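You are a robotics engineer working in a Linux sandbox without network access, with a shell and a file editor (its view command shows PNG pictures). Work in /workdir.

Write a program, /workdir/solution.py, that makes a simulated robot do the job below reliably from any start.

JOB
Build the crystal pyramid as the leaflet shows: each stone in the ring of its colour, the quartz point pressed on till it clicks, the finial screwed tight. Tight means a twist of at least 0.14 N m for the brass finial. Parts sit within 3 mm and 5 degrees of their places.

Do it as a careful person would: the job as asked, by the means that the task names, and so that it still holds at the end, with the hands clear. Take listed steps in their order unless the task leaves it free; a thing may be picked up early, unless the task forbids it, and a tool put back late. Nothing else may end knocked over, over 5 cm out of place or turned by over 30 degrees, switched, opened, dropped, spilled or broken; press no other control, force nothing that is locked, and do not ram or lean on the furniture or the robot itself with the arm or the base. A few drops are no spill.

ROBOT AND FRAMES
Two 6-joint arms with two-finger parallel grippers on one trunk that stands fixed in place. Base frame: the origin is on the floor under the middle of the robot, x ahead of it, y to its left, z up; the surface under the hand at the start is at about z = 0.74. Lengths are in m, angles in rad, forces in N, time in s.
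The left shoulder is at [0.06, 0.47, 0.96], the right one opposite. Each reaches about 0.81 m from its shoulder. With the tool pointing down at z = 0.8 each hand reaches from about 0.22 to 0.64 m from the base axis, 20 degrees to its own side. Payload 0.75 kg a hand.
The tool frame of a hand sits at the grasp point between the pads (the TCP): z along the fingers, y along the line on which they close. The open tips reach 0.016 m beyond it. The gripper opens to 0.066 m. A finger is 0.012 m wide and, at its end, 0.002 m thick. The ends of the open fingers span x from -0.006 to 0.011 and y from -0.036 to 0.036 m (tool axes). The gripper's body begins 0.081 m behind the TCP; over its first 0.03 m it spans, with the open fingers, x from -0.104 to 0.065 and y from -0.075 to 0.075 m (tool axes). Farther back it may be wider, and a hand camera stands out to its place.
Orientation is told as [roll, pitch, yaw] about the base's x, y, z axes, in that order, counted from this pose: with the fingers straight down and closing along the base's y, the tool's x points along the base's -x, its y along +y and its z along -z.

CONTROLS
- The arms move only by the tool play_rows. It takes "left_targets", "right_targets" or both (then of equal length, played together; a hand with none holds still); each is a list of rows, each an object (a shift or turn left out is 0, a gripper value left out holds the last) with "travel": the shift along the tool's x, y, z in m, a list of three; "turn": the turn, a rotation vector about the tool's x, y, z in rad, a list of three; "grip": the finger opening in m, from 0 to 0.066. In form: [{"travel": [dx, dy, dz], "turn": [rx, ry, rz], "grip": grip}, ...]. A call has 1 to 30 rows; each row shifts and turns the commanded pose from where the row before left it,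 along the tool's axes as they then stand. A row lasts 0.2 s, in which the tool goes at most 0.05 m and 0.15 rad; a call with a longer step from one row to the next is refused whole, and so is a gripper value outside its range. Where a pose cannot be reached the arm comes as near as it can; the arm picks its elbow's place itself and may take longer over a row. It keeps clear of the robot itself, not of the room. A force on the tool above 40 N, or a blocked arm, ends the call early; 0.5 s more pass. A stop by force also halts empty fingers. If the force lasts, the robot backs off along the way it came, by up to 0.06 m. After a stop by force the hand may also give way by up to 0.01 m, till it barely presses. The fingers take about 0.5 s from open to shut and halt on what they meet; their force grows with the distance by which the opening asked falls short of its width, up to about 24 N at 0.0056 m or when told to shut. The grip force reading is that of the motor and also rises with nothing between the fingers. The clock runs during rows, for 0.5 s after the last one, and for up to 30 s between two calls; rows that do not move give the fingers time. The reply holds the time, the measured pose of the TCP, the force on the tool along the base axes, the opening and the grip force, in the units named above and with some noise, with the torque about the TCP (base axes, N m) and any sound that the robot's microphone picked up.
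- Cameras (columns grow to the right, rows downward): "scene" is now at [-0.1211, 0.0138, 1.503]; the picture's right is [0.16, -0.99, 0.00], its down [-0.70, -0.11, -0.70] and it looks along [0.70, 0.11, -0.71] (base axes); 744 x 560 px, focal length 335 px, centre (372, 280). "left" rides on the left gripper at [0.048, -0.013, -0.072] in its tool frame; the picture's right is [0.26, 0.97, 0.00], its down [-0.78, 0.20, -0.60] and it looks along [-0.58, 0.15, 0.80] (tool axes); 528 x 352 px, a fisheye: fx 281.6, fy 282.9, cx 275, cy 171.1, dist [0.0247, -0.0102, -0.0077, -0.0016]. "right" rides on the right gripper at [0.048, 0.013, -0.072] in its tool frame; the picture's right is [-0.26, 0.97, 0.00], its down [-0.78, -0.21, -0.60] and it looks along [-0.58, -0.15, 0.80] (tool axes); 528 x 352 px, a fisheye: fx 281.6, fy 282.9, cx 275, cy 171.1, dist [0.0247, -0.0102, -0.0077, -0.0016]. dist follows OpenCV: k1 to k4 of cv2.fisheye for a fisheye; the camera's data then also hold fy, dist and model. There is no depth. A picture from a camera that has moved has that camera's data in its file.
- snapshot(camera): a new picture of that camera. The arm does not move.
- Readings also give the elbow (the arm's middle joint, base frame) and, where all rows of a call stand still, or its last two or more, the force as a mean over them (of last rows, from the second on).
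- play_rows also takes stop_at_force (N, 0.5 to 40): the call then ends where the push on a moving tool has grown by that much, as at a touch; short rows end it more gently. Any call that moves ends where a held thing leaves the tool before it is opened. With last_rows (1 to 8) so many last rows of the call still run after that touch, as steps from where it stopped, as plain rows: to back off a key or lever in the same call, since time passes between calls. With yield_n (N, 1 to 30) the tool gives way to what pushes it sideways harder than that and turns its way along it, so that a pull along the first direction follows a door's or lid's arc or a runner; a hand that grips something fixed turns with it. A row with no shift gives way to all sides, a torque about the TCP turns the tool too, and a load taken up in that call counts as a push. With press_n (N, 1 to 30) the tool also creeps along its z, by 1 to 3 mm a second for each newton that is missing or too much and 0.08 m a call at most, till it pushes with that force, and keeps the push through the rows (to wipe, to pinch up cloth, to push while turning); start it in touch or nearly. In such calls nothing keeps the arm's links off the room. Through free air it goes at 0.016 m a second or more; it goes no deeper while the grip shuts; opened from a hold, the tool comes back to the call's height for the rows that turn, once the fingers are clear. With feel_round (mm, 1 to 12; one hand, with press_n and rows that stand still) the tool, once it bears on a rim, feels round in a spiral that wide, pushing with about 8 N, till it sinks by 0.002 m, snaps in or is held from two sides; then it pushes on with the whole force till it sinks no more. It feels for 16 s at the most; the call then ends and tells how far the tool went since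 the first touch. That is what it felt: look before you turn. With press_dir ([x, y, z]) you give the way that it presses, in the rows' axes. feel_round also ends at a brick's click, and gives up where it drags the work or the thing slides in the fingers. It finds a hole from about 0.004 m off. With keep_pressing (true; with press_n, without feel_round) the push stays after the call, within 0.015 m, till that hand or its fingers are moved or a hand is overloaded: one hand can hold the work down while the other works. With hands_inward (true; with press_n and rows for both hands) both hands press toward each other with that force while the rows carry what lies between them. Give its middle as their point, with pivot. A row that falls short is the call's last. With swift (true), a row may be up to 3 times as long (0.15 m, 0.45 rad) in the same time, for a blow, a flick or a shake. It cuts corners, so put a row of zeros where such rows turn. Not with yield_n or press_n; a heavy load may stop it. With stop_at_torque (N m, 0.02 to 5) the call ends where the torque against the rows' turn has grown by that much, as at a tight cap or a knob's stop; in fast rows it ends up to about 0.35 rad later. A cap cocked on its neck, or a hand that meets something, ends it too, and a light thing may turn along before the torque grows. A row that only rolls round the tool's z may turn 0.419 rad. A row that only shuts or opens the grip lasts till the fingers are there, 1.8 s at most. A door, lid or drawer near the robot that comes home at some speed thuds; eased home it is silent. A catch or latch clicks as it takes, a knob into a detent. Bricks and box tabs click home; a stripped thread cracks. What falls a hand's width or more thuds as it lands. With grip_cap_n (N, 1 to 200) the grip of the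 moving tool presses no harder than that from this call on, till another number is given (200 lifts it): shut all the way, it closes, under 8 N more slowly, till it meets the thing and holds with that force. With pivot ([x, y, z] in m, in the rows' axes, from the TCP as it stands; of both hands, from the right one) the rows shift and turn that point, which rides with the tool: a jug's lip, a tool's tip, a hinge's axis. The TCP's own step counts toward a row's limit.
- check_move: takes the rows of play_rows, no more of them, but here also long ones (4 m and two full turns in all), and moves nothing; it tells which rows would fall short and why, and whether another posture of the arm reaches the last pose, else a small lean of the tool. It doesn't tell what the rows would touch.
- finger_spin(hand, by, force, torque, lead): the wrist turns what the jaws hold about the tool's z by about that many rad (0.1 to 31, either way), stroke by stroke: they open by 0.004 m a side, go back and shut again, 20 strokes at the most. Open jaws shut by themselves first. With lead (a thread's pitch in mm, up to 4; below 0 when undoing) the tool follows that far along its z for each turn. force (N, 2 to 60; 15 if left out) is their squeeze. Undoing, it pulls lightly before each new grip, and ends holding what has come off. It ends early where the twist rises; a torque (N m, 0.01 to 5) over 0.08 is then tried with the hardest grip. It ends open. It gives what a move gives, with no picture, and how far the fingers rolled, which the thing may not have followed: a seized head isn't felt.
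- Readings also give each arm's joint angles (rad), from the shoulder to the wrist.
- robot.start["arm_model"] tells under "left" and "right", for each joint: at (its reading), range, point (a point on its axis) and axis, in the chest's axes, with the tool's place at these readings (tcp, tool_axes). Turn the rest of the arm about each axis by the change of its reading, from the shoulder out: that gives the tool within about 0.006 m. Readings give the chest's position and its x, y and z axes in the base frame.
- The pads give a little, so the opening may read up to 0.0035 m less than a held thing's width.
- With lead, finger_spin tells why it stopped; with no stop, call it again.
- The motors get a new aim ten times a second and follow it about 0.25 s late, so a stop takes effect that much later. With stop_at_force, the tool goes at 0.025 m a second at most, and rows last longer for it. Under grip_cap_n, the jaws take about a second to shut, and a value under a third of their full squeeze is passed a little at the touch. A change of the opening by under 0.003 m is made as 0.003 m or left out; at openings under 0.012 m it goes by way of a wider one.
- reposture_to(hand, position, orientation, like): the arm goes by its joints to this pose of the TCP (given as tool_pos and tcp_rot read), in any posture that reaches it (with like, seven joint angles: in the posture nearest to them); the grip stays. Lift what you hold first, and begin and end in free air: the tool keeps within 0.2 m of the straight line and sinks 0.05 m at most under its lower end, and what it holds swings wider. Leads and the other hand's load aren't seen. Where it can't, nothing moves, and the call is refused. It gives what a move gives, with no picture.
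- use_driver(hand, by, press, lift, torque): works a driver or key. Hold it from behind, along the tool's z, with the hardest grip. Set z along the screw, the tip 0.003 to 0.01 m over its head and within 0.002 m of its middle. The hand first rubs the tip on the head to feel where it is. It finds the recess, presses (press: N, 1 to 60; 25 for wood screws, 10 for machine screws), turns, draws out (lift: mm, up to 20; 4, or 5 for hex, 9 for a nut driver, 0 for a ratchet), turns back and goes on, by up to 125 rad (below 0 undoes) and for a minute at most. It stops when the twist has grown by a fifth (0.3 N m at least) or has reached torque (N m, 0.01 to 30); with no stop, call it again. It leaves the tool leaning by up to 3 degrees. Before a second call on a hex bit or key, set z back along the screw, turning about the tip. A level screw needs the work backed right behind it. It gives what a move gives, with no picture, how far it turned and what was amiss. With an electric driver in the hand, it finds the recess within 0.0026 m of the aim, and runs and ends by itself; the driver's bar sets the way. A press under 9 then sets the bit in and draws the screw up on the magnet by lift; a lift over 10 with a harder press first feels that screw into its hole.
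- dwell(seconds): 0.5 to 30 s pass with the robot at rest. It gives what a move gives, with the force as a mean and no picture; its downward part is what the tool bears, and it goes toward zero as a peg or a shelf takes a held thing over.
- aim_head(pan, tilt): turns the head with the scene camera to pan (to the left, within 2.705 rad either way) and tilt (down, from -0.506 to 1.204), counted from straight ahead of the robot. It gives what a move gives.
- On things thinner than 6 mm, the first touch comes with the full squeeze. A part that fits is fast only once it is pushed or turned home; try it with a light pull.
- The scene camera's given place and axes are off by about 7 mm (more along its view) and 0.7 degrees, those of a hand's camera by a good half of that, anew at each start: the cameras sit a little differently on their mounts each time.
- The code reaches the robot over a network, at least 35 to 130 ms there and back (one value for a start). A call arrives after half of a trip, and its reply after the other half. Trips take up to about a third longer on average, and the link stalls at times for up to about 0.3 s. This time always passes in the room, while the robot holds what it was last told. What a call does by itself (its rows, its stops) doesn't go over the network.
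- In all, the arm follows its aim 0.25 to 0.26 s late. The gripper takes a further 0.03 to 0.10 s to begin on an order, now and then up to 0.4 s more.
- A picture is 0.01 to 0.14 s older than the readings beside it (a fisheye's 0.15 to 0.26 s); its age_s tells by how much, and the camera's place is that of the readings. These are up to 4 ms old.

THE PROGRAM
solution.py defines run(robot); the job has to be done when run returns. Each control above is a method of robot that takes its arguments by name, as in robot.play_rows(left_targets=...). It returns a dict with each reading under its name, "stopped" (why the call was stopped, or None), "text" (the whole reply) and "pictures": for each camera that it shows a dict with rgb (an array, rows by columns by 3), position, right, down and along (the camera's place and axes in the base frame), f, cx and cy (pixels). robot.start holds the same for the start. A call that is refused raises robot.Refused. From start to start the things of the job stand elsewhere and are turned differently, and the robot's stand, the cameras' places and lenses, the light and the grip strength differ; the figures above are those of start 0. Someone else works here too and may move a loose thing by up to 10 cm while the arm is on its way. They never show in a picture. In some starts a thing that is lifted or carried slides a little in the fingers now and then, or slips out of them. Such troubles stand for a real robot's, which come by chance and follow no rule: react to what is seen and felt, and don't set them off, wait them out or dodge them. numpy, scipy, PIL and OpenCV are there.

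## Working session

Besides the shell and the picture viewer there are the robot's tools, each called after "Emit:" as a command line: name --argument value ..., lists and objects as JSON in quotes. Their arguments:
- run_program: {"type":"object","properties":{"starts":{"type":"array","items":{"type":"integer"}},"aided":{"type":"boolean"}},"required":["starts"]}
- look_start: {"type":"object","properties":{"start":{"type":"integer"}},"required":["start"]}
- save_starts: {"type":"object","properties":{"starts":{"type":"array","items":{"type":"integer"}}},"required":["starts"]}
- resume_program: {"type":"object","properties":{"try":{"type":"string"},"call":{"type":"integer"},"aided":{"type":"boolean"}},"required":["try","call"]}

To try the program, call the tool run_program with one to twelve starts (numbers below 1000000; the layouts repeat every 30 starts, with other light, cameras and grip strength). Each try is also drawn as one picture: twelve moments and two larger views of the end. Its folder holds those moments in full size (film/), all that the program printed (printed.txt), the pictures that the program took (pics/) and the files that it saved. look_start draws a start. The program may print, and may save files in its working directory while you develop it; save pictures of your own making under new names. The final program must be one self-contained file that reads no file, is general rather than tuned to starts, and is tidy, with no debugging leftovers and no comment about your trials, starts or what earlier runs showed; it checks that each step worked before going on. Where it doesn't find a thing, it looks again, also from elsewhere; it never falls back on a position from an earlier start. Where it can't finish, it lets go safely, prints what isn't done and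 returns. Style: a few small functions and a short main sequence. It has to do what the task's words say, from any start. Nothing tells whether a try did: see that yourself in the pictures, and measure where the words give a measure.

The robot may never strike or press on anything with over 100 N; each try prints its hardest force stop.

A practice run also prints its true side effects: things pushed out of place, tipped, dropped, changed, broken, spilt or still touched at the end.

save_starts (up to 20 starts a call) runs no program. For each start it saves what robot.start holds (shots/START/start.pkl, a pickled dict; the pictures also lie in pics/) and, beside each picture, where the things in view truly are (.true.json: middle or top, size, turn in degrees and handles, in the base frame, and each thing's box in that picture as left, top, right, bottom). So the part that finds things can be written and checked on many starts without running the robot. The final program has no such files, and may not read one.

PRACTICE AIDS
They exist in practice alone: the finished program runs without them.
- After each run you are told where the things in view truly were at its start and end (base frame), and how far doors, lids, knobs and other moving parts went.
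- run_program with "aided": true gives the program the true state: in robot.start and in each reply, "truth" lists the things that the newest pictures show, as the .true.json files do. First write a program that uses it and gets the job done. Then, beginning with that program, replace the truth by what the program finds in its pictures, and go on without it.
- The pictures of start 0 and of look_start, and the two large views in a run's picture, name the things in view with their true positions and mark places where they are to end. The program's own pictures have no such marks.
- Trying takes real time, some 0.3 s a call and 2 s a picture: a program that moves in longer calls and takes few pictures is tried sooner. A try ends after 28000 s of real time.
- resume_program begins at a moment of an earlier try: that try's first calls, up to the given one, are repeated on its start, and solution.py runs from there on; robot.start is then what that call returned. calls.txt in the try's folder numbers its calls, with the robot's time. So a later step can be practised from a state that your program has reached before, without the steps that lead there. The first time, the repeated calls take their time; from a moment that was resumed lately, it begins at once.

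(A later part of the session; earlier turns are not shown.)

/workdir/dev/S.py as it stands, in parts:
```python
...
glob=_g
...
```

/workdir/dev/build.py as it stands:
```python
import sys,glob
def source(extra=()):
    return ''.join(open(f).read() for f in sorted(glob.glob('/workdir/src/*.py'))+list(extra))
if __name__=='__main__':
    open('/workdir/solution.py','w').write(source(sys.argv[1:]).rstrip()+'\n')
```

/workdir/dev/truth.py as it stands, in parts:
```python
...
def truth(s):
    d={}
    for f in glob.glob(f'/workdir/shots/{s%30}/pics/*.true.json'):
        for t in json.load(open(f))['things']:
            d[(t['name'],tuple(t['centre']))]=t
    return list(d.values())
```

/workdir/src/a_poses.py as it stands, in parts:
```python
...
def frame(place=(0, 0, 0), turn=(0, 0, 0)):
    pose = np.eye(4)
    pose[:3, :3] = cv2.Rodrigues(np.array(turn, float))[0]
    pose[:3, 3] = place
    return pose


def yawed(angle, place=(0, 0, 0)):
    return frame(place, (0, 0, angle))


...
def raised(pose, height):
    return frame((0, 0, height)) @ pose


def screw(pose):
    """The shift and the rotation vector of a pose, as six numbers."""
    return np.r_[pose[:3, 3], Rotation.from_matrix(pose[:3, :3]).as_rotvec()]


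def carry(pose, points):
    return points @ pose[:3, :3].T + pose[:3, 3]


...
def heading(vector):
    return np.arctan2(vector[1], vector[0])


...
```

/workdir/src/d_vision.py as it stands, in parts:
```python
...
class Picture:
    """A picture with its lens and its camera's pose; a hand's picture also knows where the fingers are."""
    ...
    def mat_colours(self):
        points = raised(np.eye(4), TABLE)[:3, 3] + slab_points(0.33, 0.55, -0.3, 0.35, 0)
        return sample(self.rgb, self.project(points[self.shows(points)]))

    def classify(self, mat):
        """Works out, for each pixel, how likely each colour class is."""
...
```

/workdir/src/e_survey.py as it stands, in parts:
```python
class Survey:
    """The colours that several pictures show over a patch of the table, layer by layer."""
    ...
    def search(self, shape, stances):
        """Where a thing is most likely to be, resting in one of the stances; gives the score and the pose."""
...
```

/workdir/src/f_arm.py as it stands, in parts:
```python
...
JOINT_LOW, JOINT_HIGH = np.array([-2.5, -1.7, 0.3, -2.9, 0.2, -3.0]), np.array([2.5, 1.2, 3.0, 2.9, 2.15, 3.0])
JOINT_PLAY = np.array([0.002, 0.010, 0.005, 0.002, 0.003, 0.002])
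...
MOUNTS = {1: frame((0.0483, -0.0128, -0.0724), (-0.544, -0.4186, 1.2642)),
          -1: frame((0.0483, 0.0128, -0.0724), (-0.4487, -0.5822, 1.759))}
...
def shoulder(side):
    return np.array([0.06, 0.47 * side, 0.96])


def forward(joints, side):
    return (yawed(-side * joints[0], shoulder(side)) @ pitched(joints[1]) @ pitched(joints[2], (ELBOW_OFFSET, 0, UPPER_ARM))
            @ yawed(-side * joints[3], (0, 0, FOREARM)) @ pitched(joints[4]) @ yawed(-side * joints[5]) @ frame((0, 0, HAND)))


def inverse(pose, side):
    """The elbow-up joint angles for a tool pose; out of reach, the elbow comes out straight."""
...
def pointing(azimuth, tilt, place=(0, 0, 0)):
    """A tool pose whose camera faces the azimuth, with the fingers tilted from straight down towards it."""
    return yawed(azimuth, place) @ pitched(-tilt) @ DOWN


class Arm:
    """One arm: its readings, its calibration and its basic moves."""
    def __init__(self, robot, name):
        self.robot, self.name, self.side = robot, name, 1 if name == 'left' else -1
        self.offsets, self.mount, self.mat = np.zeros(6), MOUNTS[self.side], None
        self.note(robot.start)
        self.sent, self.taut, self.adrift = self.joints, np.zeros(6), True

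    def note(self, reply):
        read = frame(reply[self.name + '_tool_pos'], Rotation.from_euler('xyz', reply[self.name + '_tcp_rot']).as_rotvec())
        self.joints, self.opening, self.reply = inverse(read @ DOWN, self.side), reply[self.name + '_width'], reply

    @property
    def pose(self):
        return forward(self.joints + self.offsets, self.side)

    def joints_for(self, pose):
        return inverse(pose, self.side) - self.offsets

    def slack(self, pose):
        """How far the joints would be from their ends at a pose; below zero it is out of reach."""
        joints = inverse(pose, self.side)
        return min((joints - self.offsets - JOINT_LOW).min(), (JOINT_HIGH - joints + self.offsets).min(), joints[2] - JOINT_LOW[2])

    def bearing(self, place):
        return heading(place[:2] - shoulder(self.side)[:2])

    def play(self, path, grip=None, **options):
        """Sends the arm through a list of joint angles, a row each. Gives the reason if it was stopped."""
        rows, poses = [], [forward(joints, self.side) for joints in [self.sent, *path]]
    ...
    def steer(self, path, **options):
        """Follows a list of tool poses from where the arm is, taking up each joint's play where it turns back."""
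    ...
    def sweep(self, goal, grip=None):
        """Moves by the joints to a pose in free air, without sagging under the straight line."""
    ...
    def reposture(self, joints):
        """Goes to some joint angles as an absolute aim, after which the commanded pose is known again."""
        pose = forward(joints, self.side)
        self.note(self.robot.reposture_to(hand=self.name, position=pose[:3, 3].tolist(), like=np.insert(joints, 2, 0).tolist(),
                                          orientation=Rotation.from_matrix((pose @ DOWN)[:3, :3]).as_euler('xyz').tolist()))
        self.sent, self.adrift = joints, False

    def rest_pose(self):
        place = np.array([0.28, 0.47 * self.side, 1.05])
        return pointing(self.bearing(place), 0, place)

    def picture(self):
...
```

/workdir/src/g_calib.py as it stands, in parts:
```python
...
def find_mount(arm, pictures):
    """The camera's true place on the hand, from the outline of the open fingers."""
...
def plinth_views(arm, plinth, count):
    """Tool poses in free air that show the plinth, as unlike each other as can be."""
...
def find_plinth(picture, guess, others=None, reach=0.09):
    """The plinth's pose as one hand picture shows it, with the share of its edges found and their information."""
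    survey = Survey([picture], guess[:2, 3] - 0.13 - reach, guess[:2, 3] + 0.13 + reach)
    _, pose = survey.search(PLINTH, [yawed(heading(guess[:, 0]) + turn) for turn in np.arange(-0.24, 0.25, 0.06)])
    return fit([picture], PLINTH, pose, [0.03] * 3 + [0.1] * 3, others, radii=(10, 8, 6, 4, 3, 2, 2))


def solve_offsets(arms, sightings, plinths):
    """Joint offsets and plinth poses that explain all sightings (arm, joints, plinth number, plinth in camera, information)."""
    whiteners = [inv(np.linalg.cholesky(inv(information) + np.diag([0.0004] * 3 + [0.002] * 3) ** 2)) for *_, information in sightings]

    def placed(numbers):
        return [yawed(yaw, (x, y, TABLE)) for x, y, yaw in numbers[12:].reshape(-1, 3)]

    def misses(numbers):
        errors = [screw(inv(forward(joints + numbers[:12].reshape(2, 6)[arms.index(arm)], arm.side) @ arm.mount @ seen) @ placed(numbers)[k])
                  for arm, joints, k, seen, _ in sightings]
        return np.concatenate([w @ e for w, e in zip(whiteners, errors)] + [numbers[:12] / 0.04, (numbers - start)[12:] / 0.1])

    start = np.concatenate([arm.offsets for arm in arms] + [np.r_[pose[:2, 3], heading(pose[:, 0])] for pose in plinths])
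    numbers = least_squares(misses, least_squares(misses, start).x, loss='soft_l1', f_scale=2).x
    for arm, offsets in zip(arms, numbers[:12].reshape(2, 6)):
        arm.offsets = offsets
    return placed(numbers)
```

```bash
cd /workdir; python3 - <<'EOF'
s=open('src/f_arm.py').read()
s=s.replace("""        self.offsets, self.mount, self.mat = np.zeros(6), MOUNTS[self.side], None
""","""        self.offsets, self.base, self.mount, self.mat = np.zeros(6), np.eye(4), MOUNTS[self.side], None
""")
s=s.replace("""    @property
    def pose(self):
        return forward(self.joints + self.offsets, self.side)

    def joints_for(self, pose):
        return inverse(pose, self.side) - self.offsets
""","""    @property
    def pose(self):
        return self.pose_at(self.joints)

    def pose_at(self, joints):
        return self.base @ forward(joints + self.offsets, self.side)

    def joints_for(self, pose):
        return inverse(inv(self.base) @ pose, self.side) - self.offsets
""")
s=s.replace("""        joints = inverse(pose, self.side)
        return min((joints - self.offsets - JOINT_LOW).min(), (JOINT_HIGH - joints + self.offsets).min(), joints[2] - JOINT_LOW[2])
""","""        joints = self.joints_for(pose)
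        return min((joints - JOINT_LOW).min(), (JOINT_HIGH - joints).min(), joints[2] + self.offsets[2] - JOINT_LOW[2])
""")
open('src/f_arm.py','w').write(s)
s=open('src/g_calib.py').read()
i=s.index('def solve_offsets')
s=s[:i]+'''def solve_offsets(arms, sightings, plinths):
    """Sets each arm's joint offsets and base so that they explain all sightings, and gives the plinth poses.

    A sighting is (arm, joint angles, number of the plinth pose, plinth in the camera, information matrix).
    """
    whiteners = [inv(np.linalg.cholesky(inv(information) + np.diag([0.0004] * 3 + [0.002] * 3) ** 2)) for *_, information in sightings]
    spreads = np.r_[np.tile([0.04] * 6 + [0.002, 0.002, 0.001], 2), np.tile([0.02, 0.02, 0.05], len(plinths))]
    centre = np.concatenate([np.zeros(18)] + [np.r_[pose[:2, 3], heading(pose[:, 0])] for pose in plinths])

    def adopt(numbers):
        for arm, own in zip(arms, numbers[:18].reshape(2, 9)):
            arm.offsets, arm.base = own[:6], frame(own[6:])
        return [yawed(yaw, (x, y, TABLE)) for x, y, yaw in numbers[18:].reshape(-1, 3)]

    def misses(numbers):
        placed = adopt(numbers)
        errors = [screw(inv(arm.pose_at(joints) @ arm.mount @ seen) @ placed[k]) for arm, joints, k, seen, _ in sightings]
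        return np.concatenate([w @ e for w, e in zip(whiteners, errors)] + [(numbers - centre) / spreads])

    rough = least_squares(misses, centre, x_scale=spreads, max_nfev=4).x
    return adopt(least_squares(misses, rough, x_scale=spreads, loss='soft_l1', f_scale=2, max_nfev=8).x)


'''
open('src/g_calib.py','w').write(s)
EOF
cat > dev/logwrap.py <<'EOF'
import pickle
def note(*a):
    with open('notes.txt', 'a') as f: print(*[np.round(x, 2) if isinstance(x, (float, np.ndarray)) else x for x in a], file=f)
def keep(*a):
    with open('keep.pkl', 'ab') as f: pickle.dump(a, f)
np.set_printoptions(suppress=True, linewidth=200)
class _Log:
    def __init__(s, robot):
        s._r, s.start, s.Refused, s.n = robot, robot.start, robot.Refused, 0
        s._put('start', {}, robot.start)
    def _put(s, name, kw, o):
        d = {k: v for k, v in o.items() if k != 'pictures'}
        with open('log.pkl', 'ab') as f: pickle.dump((s.n, name, kw, d), f)
    def __getattr__(s, name):
        def call(**kw):
            o = getattr(s._r, name)(**kw); s.n += 1; s._put(name, kw, o); return o
        return call
EOF
cat > dev/exp3.py <<'EOF'
def run(robot):
    global JOINT_PLAY
    robot = _Log(robot)
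    arms = [Arm(robot, 'left'), Arm(robot, 'right')]
    for a in arms: a.reposture(a.joints_for(a.rest_pose()))
    robot.aim_head(pan=0.05, tilt=0.9)
    d = robot.snapshot(camera='scene')['pictures']['scene']
    T = np.eye(4); T[:3, :3] = Rotation.from_matrix(np.array([d['right'], d['down'], d['along']]).T).as_matrix(); T[:3, 3] = d['position']
    head = Picture(d, T); head.classify(np.median(head.mat_colours(), 0)); keep('head', robot.n)
    _, P = Survey([head], (0.17, -0.35), (0.75, 0.45)).search(PLINTH, [yawed(a) for a in np.arange(0, 2 * np.pi, np.pi / 24)])
    P, q, _ = fit([head], PLINTH, P, [.01, .01, 1e-4, 1e-4, 1e-4, .1], radii=(3, 2, 2))
    pls, sight = [P], []
    for a in arms[::-1]:
        pics = []
        for v in plinth_views(a, P, 7):
            a.sweep(v); pics.append(a.picture()); keep('view', robot.n, a.side, a.joints, a.taut, a.sent)
        a.sweep(a.rest_pose())
        a.mount = find_mount(a, pics); a.mat = np.median(np.concatenate([p.mat_colours() for p in pics]), 0); Q = []
        for p in pics:
            p.mount, p.pose = a.mount, a.pose_at(p.joints) @ a.mount; p.classify(a.mat)
            pose, q, I = find_plinth(p, pls[0]); Q.append(q)
            if q > .55: sight.append((a, p.joints, 0, inv(p.pose) @ pose, I)); pls = solve_offsets(arms, sight, [P])
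        note(a.name, np.array(Q), a.offsets * 1e3, a.base[:3, 3] * 1e3)
    note('rms', np.array([screw(inv(a.pose_at(j) @ a.mount @ Z) @ pls[0]) for a, j, k, Z, I in sight]).std(0) * 1e3, pls[0][:2, 3] * 1e3)
    keep('calib', [(a.offsets, a.base, a.mount, a.mat) for a in arms], pls[0], P, [(a.side, j, Z, I) for a, j, k, Z, I in sight])
    a = arms[0]; rng = np.random.RandomState(int(a.offsets[3] * 1e6) % 1000); base = JOINT_PLAY.copy(); b = a.bearing(pls[0][:3, 3])
    for trial in range(15):
        variant = trial % 3; JOINT_PLAY = base * (0, 0.7, 1.4)[variant]
        r, bb = rng.uniform(.36, .52), b + rng.uniform(-.15, .05)
        goal = pointing(bb + rng.uniform(-1.2, 1.2), rng.choice([0, .3]), shoulder(1) + (r * np.cos(bb), r * np.sin(bb), -0.06))
        a.sweep(raised(goal, .05)); a.steer([raised(goal, h) for h in (.04, .03, .02, .016)]); E = []
        def err():
            e = carry(a.pose, carry(inv(goal), goal[:3, 3] - (0, 0, .04))) - goal[:3, 3] + (0, 0, .04)
            E.append(e @ yawed(bb)[:3, :3] * 1e3); return e
        err()
        for h in (.012, .009, .006, .004): a.steer([raised(goal, h)]); e = err()
        for k in range(6):
            if norm(e[:2]) < .0005: break
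            a.steer([raised(goal, min(e[2], .004))]); e = err()
        if trial < 4: a.picture(); keep('land', robot.n, a.joints, a.taut)
        a.steer([raised(goal, e[2] - .002), raised(goal, e[2] - .004)]); err()
        if trial < 4: a.picture(); keep('land', robot.n, a.joints, a.taut)
        keep('trial', variant, np.array(E))
        a.sweep(raised(goal, .07))
EOF
python3 dev/build.py dev/logwrap.py dev/exp3.py; python3 -m py_compile solution.py && python3 - <<'EOF'
import sys; sys.path.insert(0,'/workdir/dev')
from S import *; from truth import truth
class R: pass
for s in range(30):
    r=R(); r.start=pickle.load(open(f'shots/{s}/start.pkl','rb')); pl=[t for t in truth(s) if 'plinth' in t['name']][0]; T=yawed(0,pl['centre'][:2]+[.74])
    print(s,[len(plinth_views(Arm(r,n),T,200)) for n in('left','right')],pl['foot_top_z'][0],end='; ')
a=Arm(r,'right')
for v in plinth_views(a,T,7): print(v[:3,3],a.joints_for(v))
EOF
```

```text
0 [65, 50] 0.74; 1 [47, 65] 0.74; 2 [71, 29] 0.74; 3 [46, 50] 0.74; 4 [48, 54] 0.74; 5 [67, 50] 0.74; 6 [52, 61] 0.74; 7 [67, 43] 0.74; 8 [55, 23] 0.74; 9 [68, 13] 0.74; 10 [49, 56] 0.74; 11 [50, 50] 0.74; 12 [71, 39] 0.74; 13 [54, 49] 0.74; 14 [78, 16] 0.74; 15 [46, 39] 0.74; 16 [37, 50] 0.74; 17 [49, 54] 0.74; 18 [47, 69] 0.74; 19 [64, 48] 0.74; 20 [49, 42] 0.74; 21 [43, 69] 0.74; 22 [60, 58] 0.74; 23 [62, 46] 0.74; 24 [72, 24] 0.74; 25 [68, 51] 0.74; 26 [73, 29] 0.74; 27 [60, 53] 0.74; 28 [28, 72] 0.74; 29 [55, 16] 0.74; [ 0.56 -0.05  0.92] [ 0.57  0.99  0.55  0.44  1.26 -1.38]
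[ 0.52 -0.1   0.98] [ 0.54  0.64  0.96  0.41  1.24 -0.98]
[ 0.44 -0.1   0.98] [ 0.72  0.28  1.56  0.18  0.76 -0.76]
[ 0.48 -0.01  0.98] [ 0.86  0.8   0.64 -0.08  1.36 -0.55]
[0.47 0.01 0.92] [ 0.87  0.72  1.05 -0.02  0.88  0.03]
[0.35 0.01 0.98] [ 1.16  0.45  1.3  -0.46  1.04  0.55]
[0.36 0.08 0.98] [ 1.2   0.86  0.56 -0.41  1.43  0.95]
```

Emit:
run_program --starts '[30,32,35,36,37,39,44,51,54,59]'

```text
start 30: the program ran to its end; ended at 262 s after 212 calls; force stops 0; side effects: none; picture: runs/010_start30/film.png
truly, at the start (base frame, m): walnut plinth middle [0.395, 0.044, 0.753], turned -90.0 degrees; tall copper post middle [0.482, 0.365, 0.803], turned -90.0 degrees; tall copper post middle [0.482, 0.325, 0.803], turned -90.0 degrees; tall copper post middle [0.482, 0.285, 0.803], turned -90.0 degrees; tall copper post middle [0.482, 0.245, 0.803], turned -90.0 degrees; short copper post middle [0.438, 0.345, 0.778], turned -90.0 degrees; short copper post middle [0.438, 0.305, 0.778], turned -90.0 degrees; short copper post middle [0.438, 0.265, 0.778], turned -90.0 degrees; short copper post middle [0.438, 0.225, 0.778], turned -90.0 degrees; brass spindle middle [0.482, 0.205, 0.776], turned -90.0 degrees; black spiral disc middle [0.246, 0.113, 0.745], turned 10.0 degrees; copper coil middle [0.522, 0.162, 0.752], turned 11.0 degrees; purple stone middle [0.698, 0.287, 0.755], turned 57.0 degrees; green stone middle [0.519, 0.069, 0.755], turned 62.0 degrees; blue stone middle [0.213, 0.204, 0.755], turned -116.0 degrees; pink stone middle [0.255, 0.377, 0.755], turned 172.0 degrees
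truly, at the end (base frame, m): walnut plinth middle [0.395, 0.044, 0.753], turned -90.0 degrees; tall copper post middle [0.482, 0.365, 0.803], turned -90.0 degrees; tall copper post middle [0.482, 0.325, 0.803], turned -90.0 degrees; tall copper post middle [0.482, 0.285, 0.803], turned -90.0 degrees; tall copper post middle [0.482, 0.245, 0.803], turned -90.0 degrees; short copper post middle [0.438, 0.345, 0.778], turned -90.0 degrees; short copper post middle [0.438, 0.305, 0.778], turned -90.0 degrees; short copper post middle [0.438, 0.265, 0.778], turned -90.0 degrees; short copper post middle [0.438, 0.225, 0.778], turned -90.0 degrees; brass spindle middle [0.482, 0.205, 0.776], turned -90.0 degrees; black spiral disc middle [0.246, 0.113, 0.745], turned 10.0 degrees; copper coil middle [0.522, 0.162, 0.752], turned 11.0 degrees; purple stone middle [0.698, 0.287, 0.755], turned 57.0 degrees; green stone middle [0.519, 0.069, 0.755], turned 62.0 degrees; blue stone middle [0.213, 0.204, 0.755], turned -116.0 degrees; pink stone middle [0.255, 0.377, 0.755], turned 172.0 degrees

start 32: the program ran to its end; ended at 248 s after 211 calls; force stops 0; side effects: none; picture: runs/010_start32/film.png
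truly, at the start (base frame, m): walnut plinth middle [0.492, 0.095, 0.753], turned -92.0 degrees; tall copper post middle [0.632, 0.415, 0.803], turned -90.0 degrees; tall copper post middle [0.632, 0.375, 0.803], turned -90.0 degrees; tall copper post middle [0.632, 0.335, 0.803], turned -90.0 degrees; tall copper post middle [0.632, 0.295, 0.803], turned -90.0 degrees; short copper post middle [0.588, 0.395, 0.778], turned -90.0 degrees; short copper post middle [0.588, 0.355, 0.778], turned -90.0 degrees; short copper post middle [0.588, 0.315, 0.778], turned -90.0 degrees; short copper post middle [0.588, 0.275, 0.778], turned -90.0 degrees; brass spindle middle [0.632, 0.255, 0.776], turned -90.0 degrees; black spiral disc middle [0.718, 0.259, 0.745], turned 171.0 degrees; copper coil middle [0.333, -0.098, 0.752], turned 55.0 degrees; purple stone middle [0.463, 0.326, 0.755], turned -139.0 degrees; green stone middle [0.663, 0.167, 0.755], turned -63.0 degrees; blue stone middle [0.522, 0.284, 0.755], turned -138.0 degrees; pink stone middle [0.466, 0.242, 0.755], turned 60.0 degrees
truly, at the end (base frame, m): walnut plinth middle [0.492, 0.095, 0.753], turned -92.0 degrees; tall copper post middle [0.632, 0.415, 0.803], turned -90.0 degrees; tall copper post middle [0.632, 0.375, 0.803], turned -90.0 degrees; tall copper post middle [0.632, 0.335, 0.803], turned -90.0 degrees; tall copper post middle [0.632, 0.295, 0.803], turned -90.0 degrees; short copper post middle [0.588, 0.395, 0.778], turned -90.0 degrees; short copper post middle [0.588, 0.355, 0.778], turned -90.0 degrees; short copper post middle [0.588, 0.315, 0.778], turned -90.0 degrees; short copper post middle [0.588, 0.275, 0.778], turned -90.0 degrees; brass spindle middle [0.632, 0.255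, 0.776], turned -90.0 degrees; black spiral disc middle [0.718, 0.259, 0.745], turned 171.0 degrees; copper coil middle [0.333, -0.098, 0.752], turned 55.0 degrees; purple stone middle [0.463, 0.326, 0.755], turned -139.0 degrees; green stone middle [0.663, 0.167, 0.755], turned -63.0 degrees; blue stone middle [0.522, 0.284, 0.755], turned -138.0 degrees; pink stone middle [0.466, 0.242, 0.755], turned 60.0 degrees

start 35: the program ran to its end; ended at 243 s after 208 calls; force stops 0; side effects: none; picture: runs/010_start35/film.png
truly, at the start (base frame, m): walnut plinth middle [0.436, 0.034, 0.753], turned 168.0 degrees; tall copper post middle [0.532, 0.365, 0.803], turned -90.0 degrees; tall copper post middle [0.532, 0.325, 0.803], turned -90.0 degrees; tall copper post middle [0.532, 0.285, 0.803], turned -90.0 degrees; tall copper post middle [0.532, 0.245, 0.803], turned -90.0 degrees; short copper post middle [0.488, 0.345, 0.778], turned -90.0 degrees; short copper post middle [0.488, 0.305, 0.778], turned -90.0 degrees; short copper post middle [0.488, 0.265, 0.778], turned -90.0 degrees; short copper post middle [0.488, 0.225, 0.778], turned -90.0 degrees; brass spindle middle [0.532, 0.205, 0.776], turned -90.0 degrees; black spiral disc middle [0.391, 0.267, 0.745], turned 8.0 degrees; copper coil middle [0.279, 0.057, 0.752], turned 142.0 degrees; purple stone middle [0.461, 0.489, 0.755], turned -96.0 degrees; green stone middle [0.595, 0.106, 0.755], turned 129.0 degrees; blue stone middle [0.364, 0.432, 0.755], turned -30.0 degrees; pink stone middle [0.324, 0.2, 0.755], turned 172.0 degrees
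truly, at the end (base frame, m): walnut plinth middle [0.436, 0.034, 0.753], turned 168.0 degrees; tall copper post middle [0.532, 0.365, 0.803], turned -90.0 degrees; tall copper post middle [0.532, 0.325, 0.803], turned -90.0 degrees; tall copper post middle [0.532, 0.285, 0.803], turned -90.0 degrees; tall copper post middle [0.532, 0.245, 0.803], turned -90.0 degrees; short copper post middle [0.488, 0.345, 0.778], turned -90.0 degrees; short copper post middle [0.488, 0.305, 0.778], turned -90.0 degrees; short copper post middle [0.488, 0.265, 0.778], turned -90.0 degrees; short copper post middle [0.488, 0.225, 0.778], turned -90.0 degrees; brass spindle middle [0.532, 0.205, 0.776], turned -90.0 degrees; black spiral disc middle [0.391, 0.267, 0.745], turned 8.0 degrees; copper coil middle [0.279, 0.057, 0.752], turned 142.0 degrees; purple stone middle [0.461, 0.489, 0.755], turned -96.0 degrees; green stone middle [0.595, 0.106, 0.755], turned 129.0 degrees; blue stone middle [0.364, 0.432, 0.755], turned -30.0 degrees; pink stone middle [0.324, 0.2, 0.755], turned 172.0 degrees

start 36: the program ran to its end; ended at 278 s after 225 calls; force stops 0; side effects: none; picture: runs/010_start36/film.png
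truly, at the start (base frame, m): walnut plinth middle [0.457, -0.006, 0.753], turned -84.0 degrees; tall copper post middle [0.532, 0.365, 0.803], turned -90.0 degrees; tall copper post middle [0.532, 0.325, 0.803], turned -90.0 degrees; tall copper post middle [0.532, 0.285, 0.803], turned -90.0 degrees; tall copper post middle [0.532, 0.245, 0.803], turned -90.0 degrees; short copper post middle [0.488, 0.345, 0.778], turned -90.0 degrees; short copper post middle [0.488, 0.305, 0.778], turned -90.0 degrees; short copper post middle [0.488, 0.265, 0.778], turned -90.0 degrees; short copper post middle [0.488, 0.225, 0.778], turned -90.0 degrees; brass spindle middle [0.532, 0.205, 0.776], turned -90.0 degrees; black spiral disc middle [0.298, 0.015, 0.745], turned -35.0 degrees; copper coil middle [0.598, -0.081, 0.752], turned -42.0 degrees; purple stone middle [0.685, 0.244, 0.755], turned -124.0 degrees; green stone middle [0.335, 0.27, 0.755], turned 18.0 degrees; blue stone middle [0.38, 0.216, 0.755], turned -54.0 degrees; pink stone middle [0.581, 0.299, 0.755], turned -104.0 degrees
truly, at the end (base frame, m): walnut plinth middle [0.457, -0.006, 0.753], turned -84.0 degrees; tall copper post middle [0.532, 0.365, 0.803], turned -90.0 degrees; tall copper post middle [0.532, 0.325, 0.803], turned -90.0 degrees; tall copper post middle [0.532, 0.285, 0.803], turned -90.0 degrees; tall copper post middle [0.532, 0.245, 0.803], turned -90.0 degrees; short copper post middle [0.488, 0.345, 0.778], turned -90.0 degrees; short copper post middle [0.488, 0.305, 0.778], turned -90.0 degrees; short copper post middle [0.488, 0.265, 0.778], turned -90.0 degrees; short copper post middle [0.488, 0.225, 0.778], turned -90.0 degrees; brass spindle middle [0.532,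 0.205, 0.776], turned -90.0 degrees; black spiral disc middle [0.298, 0.015, 0.745], turned -35.0 degrees; copper coil middle [0.598, -0.081, 0.752], turned -42.0 degrees; green stone middle [0.335, 0.27, 0.755], turned 18.0 degrees; blue stone middle [0.38, 0.216, 0.755], turned -54.0 degrees; pink stone middle [0.581, 0.299, 0.755], turned -104.0 degrees; copper tie frame middle [0.499, -0.233, 0.746], turned 26.0 degrees

start 37: the program ran to its end; ended at 260 s after 203 calls; force stops 0; side effects: none; picture: runs/010_start37/film.png
truly, at the start (base frame, m): walnut plinth middle [0.392, 0.057, 0.753], turned -92.0 degrees; tall copper post middle [0.482, 0.365, 0.803], turned -90.0 degrees; tall copper post middle [0.482, 0.325, 0.803], turned -90.0 degrees; tall copper post middle [0.482, 0.285, 0.803], turned -90.0 degrees; tall copper post middle [0.482, 0.245, 0.803], turned -90.0 degrees; short copper post middle [0.438, 0.345, 0.778], turned -90.0 degrees; short copper post middle [0.438, 0.305, 0.778], turned -90.0 degrees; short copper post middle [0.438, 0.265, 0.778], turned -90.0 degrees; short copper post middle [0.438, 0.225, 0.778], turned -90.0 degrees; brass spindle middle [0.482, 0.205, 0.776], turned -90.0 degrees; black spiral disc middle [0.215, 0.173, 0.745], turned 24.0 degrees; copper coil middle [0.396, 0.233, 0.752], turned -96.0 degrees; purple stone middle [0.552, 0.064, 0.755], turned 78.0 degrees; green stone middle [0.541, 0.245, 0.755], turned 164.0 degrees; blue stone middle [0.292, 0.266, 0.755], turned -77.0 degrees; pink stone middle [0.406, 0.464, 0.755], turned -128.0 degrees
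truly, at the end (base frame, m): walnut plinth middle [0.392, 0.057, 0.753], turned -92.0 degrees; tall copper post middle [0.482, 0.365, 0.803], turned -90.0 degrees; tall copper post middle [0.482, 0.325, 0.803], turned -90.0 degrees; tall copper post middle [0.482, 0.285, 0.803], turned -90.0 degrees; tall copper post middle [0.482, 0.245, 0.803], turned -90.0 degrees; short copper post middle [0.438, 0.345, 0.778], turned -90.0 degrees; short copper post middle [0.438, 0.305, 0.778], turned -90.0 degrees; short copper post middle [0.438, 0.265, 0.778], turned -90.0 degrees; short copper post middle [0.438, 0.225, 0.778], turned -90.0 degrees; brass spindle middle [0.482, 0.205, 0.776], turned -90.0 degrees; black spiral disc middle [0.215, 0.173, 0.745], turned 24.0 degrees; copper coil middle [0.396, 0.233, 0.752], turned -96.0 degrees; purple stone middle [0.552, 0.064, 0.755], turned 78.0 degrees; green stone middle [0.541, 0.245, 0.755], turned 164.0 degrees; blue stone middle [0.292, 0.266, 0.755], turned -77.0 degrees; pink stone middle [0.406, 0.464, 0.755], turned -128.0 degrees

start 39: the program ran to its end; ended at 247 s after 193 calls; force stops 0; side effects: none; picture: runs/010_start39/film.png
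truly, at the start (base frame, m): walnut plinth middle [0.377, 0.219, 0.753], turned -175.0 degrees; tall copper post middle [0.582, 0.365, 0.803], turned -90.0 degrees; tall copper post middle [0.582, 0.325, 0.803], turned -90.0 degrees; tall copper post middle [0.582, 0.285, 0.803], turned -90.0 degrees; tall copper post middle [0.582, 0.245, 0.803], turned -90.0 degrees; short copper post middle [0.538, 0.345, 0.778], turned -90.0 degrees; short copper post middle [0.538, 0.305, 0.778], turned -90.0 degrees; short copper post middle [0.538, 0.265, 0.778], turned -90.0 degrees; short copper post middle [0.538, 0.225, 0.778], turned -90.0 degrees; brass spindle middle [0.582, 0.205, 0.776], turned -90.0 degrees; black spiral disc middle [0.582, -0.042, 0.745], turned 99.0 degrees; copper coil middle [0.574, 0.09, 0.752], turned -6.0 degrees; purple stone middle [0.619, 0.108, 0.755], turned 39.0 degrees; green stone middle [0.337, 0.353, 0.755], turned 47.0 degrees; blue stone middle [0.639, 0.237, 0.755], turned -100.0 degrees; pink stone middle [0.489, -0.075, 0.755], turned -122.0 degrees
truly, at the end (base frame, m): walnut plinth middle [0.377, 0.219, 0.753], turned -175.0 degrees; tall copper post middle [0.582, 0.365, 0.803], turned -90.0 degrees; tall copper post middle [0.582, 0.325, 0.803], turned -90.0 degrees; tall copper post middle [0.582, 0.285, 0.803], turned -90.0 degrees; tall copper post middle [0.582, 0.245, 0.803], turned -90.0 degrees; short copper post middle [0.538, 0.345, 0.778], turned -90.0 degrees; short copper post middle [0.538, 0.305, 0.778], turned -90.0 degrees; short copper post middle [0.538, 0.265, 0.778], turned -90.0 degrees; short copper post middle [0.538, 0.225, 0.778], turned -90.0 degrees; brass spindle middle [0.582, 0.205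, 0.776], turned -90.0 degrees; black spiral disc middle [0.582, -0.042, 0.745], turned 99.0 degrees; copper coil middle [0.574, 0.09, 0.752], turned -6.0 degrees; purple stone middle [0.619, 0.108, 0.755], turned 39.0 degrees; green stone middle [0.337, 0.353, 0.755], turned 47.0 degrees; blue stone middle [0.639, 0.237, 0.755], turned -100.0 degrees; pink stone middle [0.489, -0.075, 0.755], turned -122.0 degrees

start 44: the program ran to its end; ended at 247 s after 194 calls; force stops 0; side effects: none; picture: runs/010_start44/film.png
truly, at the start (base frame, m): walnut plinth middle [0.5, 0.163, 0.753], turned -3.0 degrees; tall copper post middle [0.532, 0.465, 0.803], turned -90.0 degrees; tall copper post middle [0.532, 0.425, 0.803], turned -90.0 degrees; tall copper post middle [0.532, 0.385, 0.803], turned -90.0 degrees; tall copper post middle [0.532, 0.345, 0.803], turned -90.0 degrees; short copper post middle [0.488, 0.445, 0.778], turned -90.0 degrees; short copper post middle [0.488, 0.405, 0.778], turned -90.0 degrees; short copper post middle [0.488, 0.365, 0.778], turned -90.0 degrees; short copper post middle [0.488, 0.325, 0.778], turned -90.0 degrees; brass spindle middle [0.532, 0.305, 0.776], turned -90.0 degrees; black spiral disc middle [0.332, 0.133, 0.745], turned -3.0 degrees; copper coil middle [0.37, 0.33, 0.752], turned 46.0 degrees; purple stone middle [0.326, 0.434, 0.755], turned -85.0 degrees; green stone middle [0.536, -0.003, 0.755], turned -70.0 degrees; blue stone middle [0.433, 0.456, 0.755], turned -163.0 degrees; pink stone middle [0.402, 0.397, 0.755], turned -24.0 degrees
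truly, at the end (base frame, m): walnut plinth middle [0.5, 0.163, 0.753], turned -3.0 degrees; tall copper post middle [0.532, 0.465, 0.803], turned -90.0 degrees; tall copper post middle [0.532, 0.425, 0.803], turned -90.0 degrees; tall copper post middle [0.532, 0.385, 0.803], turned -90.0 degrees; tall copper post middle [0.532, 0.345, 0.803], turned -90.0 degrees; short copper post middle [0.488, 0.445, 0.778], turned -90.0 degrees; short copper post middle [0.488, 0.405, 0.778], turned -90.0 degrees; short copper post middle [0.488, 0.365, 0.778], turned -90.0 degrees; short copper post middle [0.488, 0.325, 0.778], turned -90.0 degrees; brass spindle middle [0.532, 0.305, 0.776], turned -90.0 degrees; black spiral disc middle [0.332, 0.133, 0.745], turned -3.0 degrees; copper coil middle [0.37, 0.33, 0.752], turned 46.0 degrees; purple stone middle [0.326, 0.434, 0.755], turned -85.0 degrees; green stone middle [0.536, -0.003, 0.755], turned -70.0 degrees; blue stone middle [0.433, 0.456, 0.755], turned -163.0 degrees; pink stone middle [0.402, 0.397, 0.755], turned -24.0 degrees

start 51: the program ran to its end; ended at 269 s after 212 calls; force stops 0; side effects: none; picture: runs/010_start51/film.png
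truly, at the start (base frame, m): walnut plinth middle [0.391, -0.065, 0.753], turned 12.0 degrees; tall copper post middle [0.532, 0.365, 0.803], turned -90.0 degrees; tall copper post middle [0.532, 0.325, 0.803], turned -90.0 degrees; tall copper post middle [0.532, 0.285, 0.803], turned -90.0 degrees; tall copper post middle [0.532, 0.245, 0.803], turned -90.0 degrees; short copper post middle [0.488, 0.345, 0.778], turned -90.0 degrees; short copper post middle [0.488, 0.305, 0.778], turned -90.0 degrees; short copper post middle [0.488, 0.265, 0.778], turned -90.0 degrees; short copper post middle [0.488, 0.225, 0.778], turned -90.0 degrees; brass spindle middle [0.532, 0.205, 0.776], turned -90.0 degrees; black spiral disc middle [0.346, 0.176, 0.745], turned 99.0 degrees; copper coil middle [0.555, -0.019, 0.752], turned -106.0 degrees; purple stone middle [0.583, 0.296, 0.755], turned 82.0 degrees; green stone middle [0.336, 0.24, 0.755], turned 159.0 degrees; blue stone middle [0.579, 0.111, 0.755], turned 167.0 degrees; pink stone middle [0.608, 0.248, 0.755], turned -98.0 degrees
truly, at the end (base frame, m): walnut plinth middle [0.391, -0.065, 0.753], turned 12.0 degrees; tall copper post middle [0.532, 0.365, 0.803], turned -90.0 degrees; tall copper post middle [0.532, 0.325, 0.803], turned -90.0 degrees; tall copper post middle [0.532, 0.285, 0.803], turned -90.0 degrees; tall copper post middle [0.532, 0.245, 0.803], turned -90.0 degrees; short copper post middle [0.488, 0.345, 0.778], turned -90.0 degrees; short copper post middle [0.488, 0.305, 0.778], turned -90.0 degrees; short copper post middle [0.488, 0.265, 0.778], turned -90.0 degrees; short copper post middle [0.488, 0.225, 0.778], turned -90.0 degrees; brass spindle middle [0.532, 0.205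, 0.776], turned -90.0 degrees; black spiral disc middle [0.346, 0.176, 0.745], turned 99.0 degrees; copper coil middle [0.555, -0.019, 0.752], turned -106.0 degrees; purple stone middle [0.583, 0.296, 0.755], turned 82.0 degrees; green stone middle [0.336, 0.24, 0.755], turned 159.0 degrees; blue stone middle [0.579, 0.111, 0.755], turned 167.0 degrees; pink stone middle [0.608, 0.248, 0.755], turned -98.0 degrees

start 54: the program ran to its end; ended at 272 s after 210 calls; force stops 0; side effects: none; picture: runs/010_start54/film.png
truly, at the start (base frame, m): walnut plinth middle [0.52, 0.101, 0.753], turned 100.0 degrees; tall copper post middle [0.532, 0.465, 0.803], turned -90.0 degrees; tall copper post middle [0.532, 0.425, 0.803], turned -90.0 degrees; tall copper post middle [0.532, 0.385, 0.803], turned -90.0 degrees; tall copper post middle [0.532, 0.345, 0.803], turned -90.0 degrees; short copper post middle [0.488, 0.445, 0.778], turned -90.0 degrees; short copper post middle [0.488, 0.405, 0.778], turned -90.0 degrees; short copper post middle [0.488, 0.365, 0.778], turned -90.0 degrees; short copper post middle [0.488, 0.325, 0.778], turned -90.0 degrees; brass spindle middle [0.532, 0.305, 0.776], turned -90.0 degrees; black spiral disc middle [0.367, -0.173, 0.745], turned 149.0 degrees; copper coil middle [0.346, 0.274, 0.752], turned 174.0 degrees; purple stone middle [0.325, 0.187, 0.755], turned -104.0 degrees; green stone middle [0.277, 0.254, 0.755], turned 17.0 degrees; blue stone middle [0.313, 0.432, 0.755], turned -150.0 degrees; pink stone middle [0.361, 0.532, 0.755], turned -8.0 degrees
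truly, at the end (base frame, m): walnut plinth middle [0.52, 0.101, 0.753], turned 100.0 degrees; tall copper post middle [0.532, 0.465, 0.803], turned -90.0 degrees; tall copper post middle [0.532, 0.425, 0.803], turned -90.0 degrees; short copper post middle [0.488, 0.445, 0.778], turned -90.0 degrees; short copper post middle [0.488, 0.365, 0.778], turned -90.0 degrees; brass spindle middle [0.532, 0.305, 0.776], turned -90.0 degrees; black spiral disc middle [0.367, -0.173, 0.745], turned 149.0 degrees; copper coil middle [0.346, 0.274, 0.752], turned 174.0 degrees; purple stone middle [0.325, 0.187, 0.755], turned -104.0 degrees; green stone middle [0.277, 0.254, 0.755], turned 17.0 degrees; blue stone middle [0.313, 0.432, 0.755], turned -150.0 degrees; pink stone middle [0.361, 0.532, 0.755], turned -8.0 degrees; copper tie frame middle [0.534, -0.162, 0.746], turned -78.0 degrees; pointed copper roof middle [0.307, -0.029, 0.778], turned 103.0 degrees; quartz point middle [0.442, 0.246, 0.763], turned -118.0 degrees; brass finial middle [0.394, -0.288, 0.754], turned 171.0 degrees

start 59: the program ran to its end; ended at 272 s after 215 calls; force stops 0; side effects: none; picture: runs/010_start59/film.png
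truly, at the start (base frame, m): walnut plinth middle [0.573, 0.108, 0.753], turned -134.0 degrees; tall copper post middle [0.632, 0.465, 0.803], turned -90.0 degrees; tall copper post middle [0.632, 0.425, 0.803], turned -90.0 degrees; tall copper post middle [0.632, 0.385, 0.803], turned -90.0 degrees; tall copper post middle [0.632, 0.345, 0.803], turned -90.0 degrees; short copper post middle [0.588, 0.445, 0.778], turned -90.0 degrees; short copper post middle [0.588, 0.405, 0.778], turned -90.0 degrees; short copper post middle [0.588, 0.365, 0.778], turned -90.0 degrees; short copper post middle [0.588, 0.325, 0.778], turned -90.0 degrees; brass spindle middle [0.632, 0.305, 0.776], turned -90.0 degrees; black spiral disc middle [0.392, 0.319, 0.745], turned 57.0 degrees; copper coil middle [0.583, -0.146, 0.752], turned -51.0 degrees; purple stone middle [0.348, 0.232, 0.755], turned -54.0 degrees; green stone middle [0.492, 0.367, 0.755], turned 132.0 degrees; blue stone middle [0.471, 0.287, 0.755], turned 113.0 degrees; pink stone middle [0.532, 0.539, 0.755], turned 117.0 degrees
truly, at the end (base frame, m): walnut plinth middle [0.573, 0.108, 0.753], turned -134.0 degrees; tall copper post middle [0.632, 0.465, 0.803], turned -90.0 degrees; tall copper post middle [0.632, 0.425, 0.803], turned -90.0 degrees; tall copper post middle [0.632, 0.385, 0.803], turned -90.0 degrees; tall copper post middle [0.632, 0.345, 0.803], turned -90.0 degrees; short copper post middle [0.588, 0.445, 0.778], turned -90.0 degrees; short copper post middle [0.588, 0.405, 0.778], turned -90.0 degrees; short copper post middle [0.588, 0.365, 0.778], turned -90.0 degrees; short copper post middle [0.588, 0.325, 0.778], turned -90.0 degrees; brass spindle middle [0.632,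 0.305, 0.776], turned -90.0 degrees; black spiral disc middle [0.392, 0.319, 0.745], turned 57.0 degrees; copper coil middle [0.583, -0.146, 0.752], turned -51.0 degrees; purple stone middle [0.348, 0.232, 0.755], turned -54.0 degrees; green stone middle [0.492, 0.367, 0.755], turned 132.0 degrees; blue stone middle [0.471, 0.287, 0.755], turned 113.0 degrees; pink stone middle [0.532, 0.539, 0.755], turned 117.0 degrees
```

```bash
cd /workdir
cat >> dev/S.py <<'EOF'
def kept(d):
    out=[]
    with open(d+'/keep.pkl','rb') as f:
        while True:
            try: out.append(pickle.load(f))
            except EOFError: return out
EOF
cat runs/010_start{30,39,59}/notes.txt; grep -h rms runs/010_*/notes.txt; ls runs/010_start30/pics | grep png | head -8 | tr '\n' ' '; python3 - <<'EOF'
import sys; sys.path.insert(0,'/workdir/dev')
from S import *
T=[k for d in glob.glob('runs/010_*') for k in kept(d) if k[0]=='trial']
print([k[:2] for k in kept('runs/010_start30')][:4])
for v in range(3):
    E=[k[2] for k in T if k[1]==v]; r=lambda X:np.sqrt(np.mean(np.array(X)[:,:2]**2,0))
    print(v,'steps',np.mean([len(e)-6 for e in E]).round(1),[r([e[i] for e in E]) for i in range(5)],'hover',r([e[-2] for e in E]),'z',np.percentile([e[-2][2] for e in E],[0,10,50]),'final',r([e[-1] for e in E]),np.mean([e[-1]-e[-2] for e in E],0),np.percentile([norm(e[-1][:2]) for e in E],[50,90,100]))
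EOF
```

```text
right [0.96 0.98 0.98 0.96 0.98 0.97 0.97] [-14.86  -6.     3.02  49.26  24.44 -12.03] [0.12 0.07 0.3 ]
left [0.31 0.32 0.94 0.97 0.96 0.96 0.98] [-21.44 -16.44   7.67  86.11  13.06  25.31] [0.03 2.64 0.2 ]
rms [0.91 0.54 0.65 2.61 4.4  1.74] [390.58  42.98]
right [0.4  0.1  0.25 0.16 0.33 0.94 0.96] [ 17.99  -6.55  12.72 -64.42  20.23 -17.06] [-0.    0.02 -0.12]
left [0.96 0.93 0.95 0.94 0.95 0.96 0.95] [ 38.22   2.45  -5.86 -60.1  -20.93 -23.76] [-0.11 -1.57  0.51]
rms [0.55 0.61 0.54 2.29 1.9  1.6 ] [376.44 214.3 ]
right [0.93 0.93 0.97 0.96 0.89 0.97 0.95] [  8.35   3.42   0.73 -48.67 -46.75  64.84] [-0.15 -0.1   0.71]
left [0.92 0.96 0.97 0.96 0.97 0.88 0.94] [-14.71  -4.35   8.09  -6.65  13.45  53.93] [ 0.25 -0.96  1.68]
rms [0.78 0.69 0.6  4.75 2.33 1.7 ] [574.28 115.16]
rms [0.91 0.54 0.65 2.61 4.4  1.74] [390.58  42.98]
rms [0.81 1.07 0.52 3.62 4.99 2.17] [491.23  96.74]
rms [0.49 1.09 0.36 4.23 1.94 2.29] [434.73  35.78]
rms [1.12 0.99 0.85 4.41 4.92 2.93] [458.81  -6.61]
rms [0.99 0.76 0.89 3.93 6.87 2.75] [397.55  57.67]
rms [0.55 0.61 0.54 2.29 1.9  1.6 ] [376.44 214.3 ]
rms [0.56 0.87 0.81 4.19 3.85 1.98] [502.3 168.3]
rms [0.73 0.79 0.61 3.39 3.76 1.79] [394.94 -60.43]
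rms [0.56 0.5  0.39 2.17 2.51 1.52] [524.5  104.66]
rms [0.78 0.69 0.6  4.75 2.33 1.7 ] [574.28 115.16]
000_left.png 000_right.png 000_scene.png 004_scene.png 007_right.png 009_right.png 012_right.png 014_right.png [('head', 4), ('view', 6), ('view', 8), ('view', 10)]
0 steps 3.4 [array([3.14, 0.81]), array([0.52, 0.76]), array([0.66, 0.52]), array([0.81, 0.64]), array([0.84, 0.69])] hover [0.39 0.53] z [-1.1  -0.14  2.15] final [1.27 0.81] [ 0.65  0.03 -2.18] [1.   2.45 3.39]
1 steps 2.6 [array([1.24, 0.73]), array([0.63, 0.53]), array([0.57, 0.53]), array([0.74, 0.75]), array([0.64, 0.74])] hover [0.7  0.47] z [-3.5   1.11  2.61] final [0.87 0.72] [ 0.21  0.15 -2.78] [0.85 1.81 2.56]
2 steps 3.3 [array([1.11, 0.7 ]), array([0.58, 0.64]), array([0.72, 0.85]), array([0.69, 0.9 ]), array([0.7, 0.9])] hover [0.48 0.52] z [0.01 1.74 3.23] final [0.95 0.78] [ 0.41 -0.06 -3.2 ] [1.14 1.83 2.29]
```

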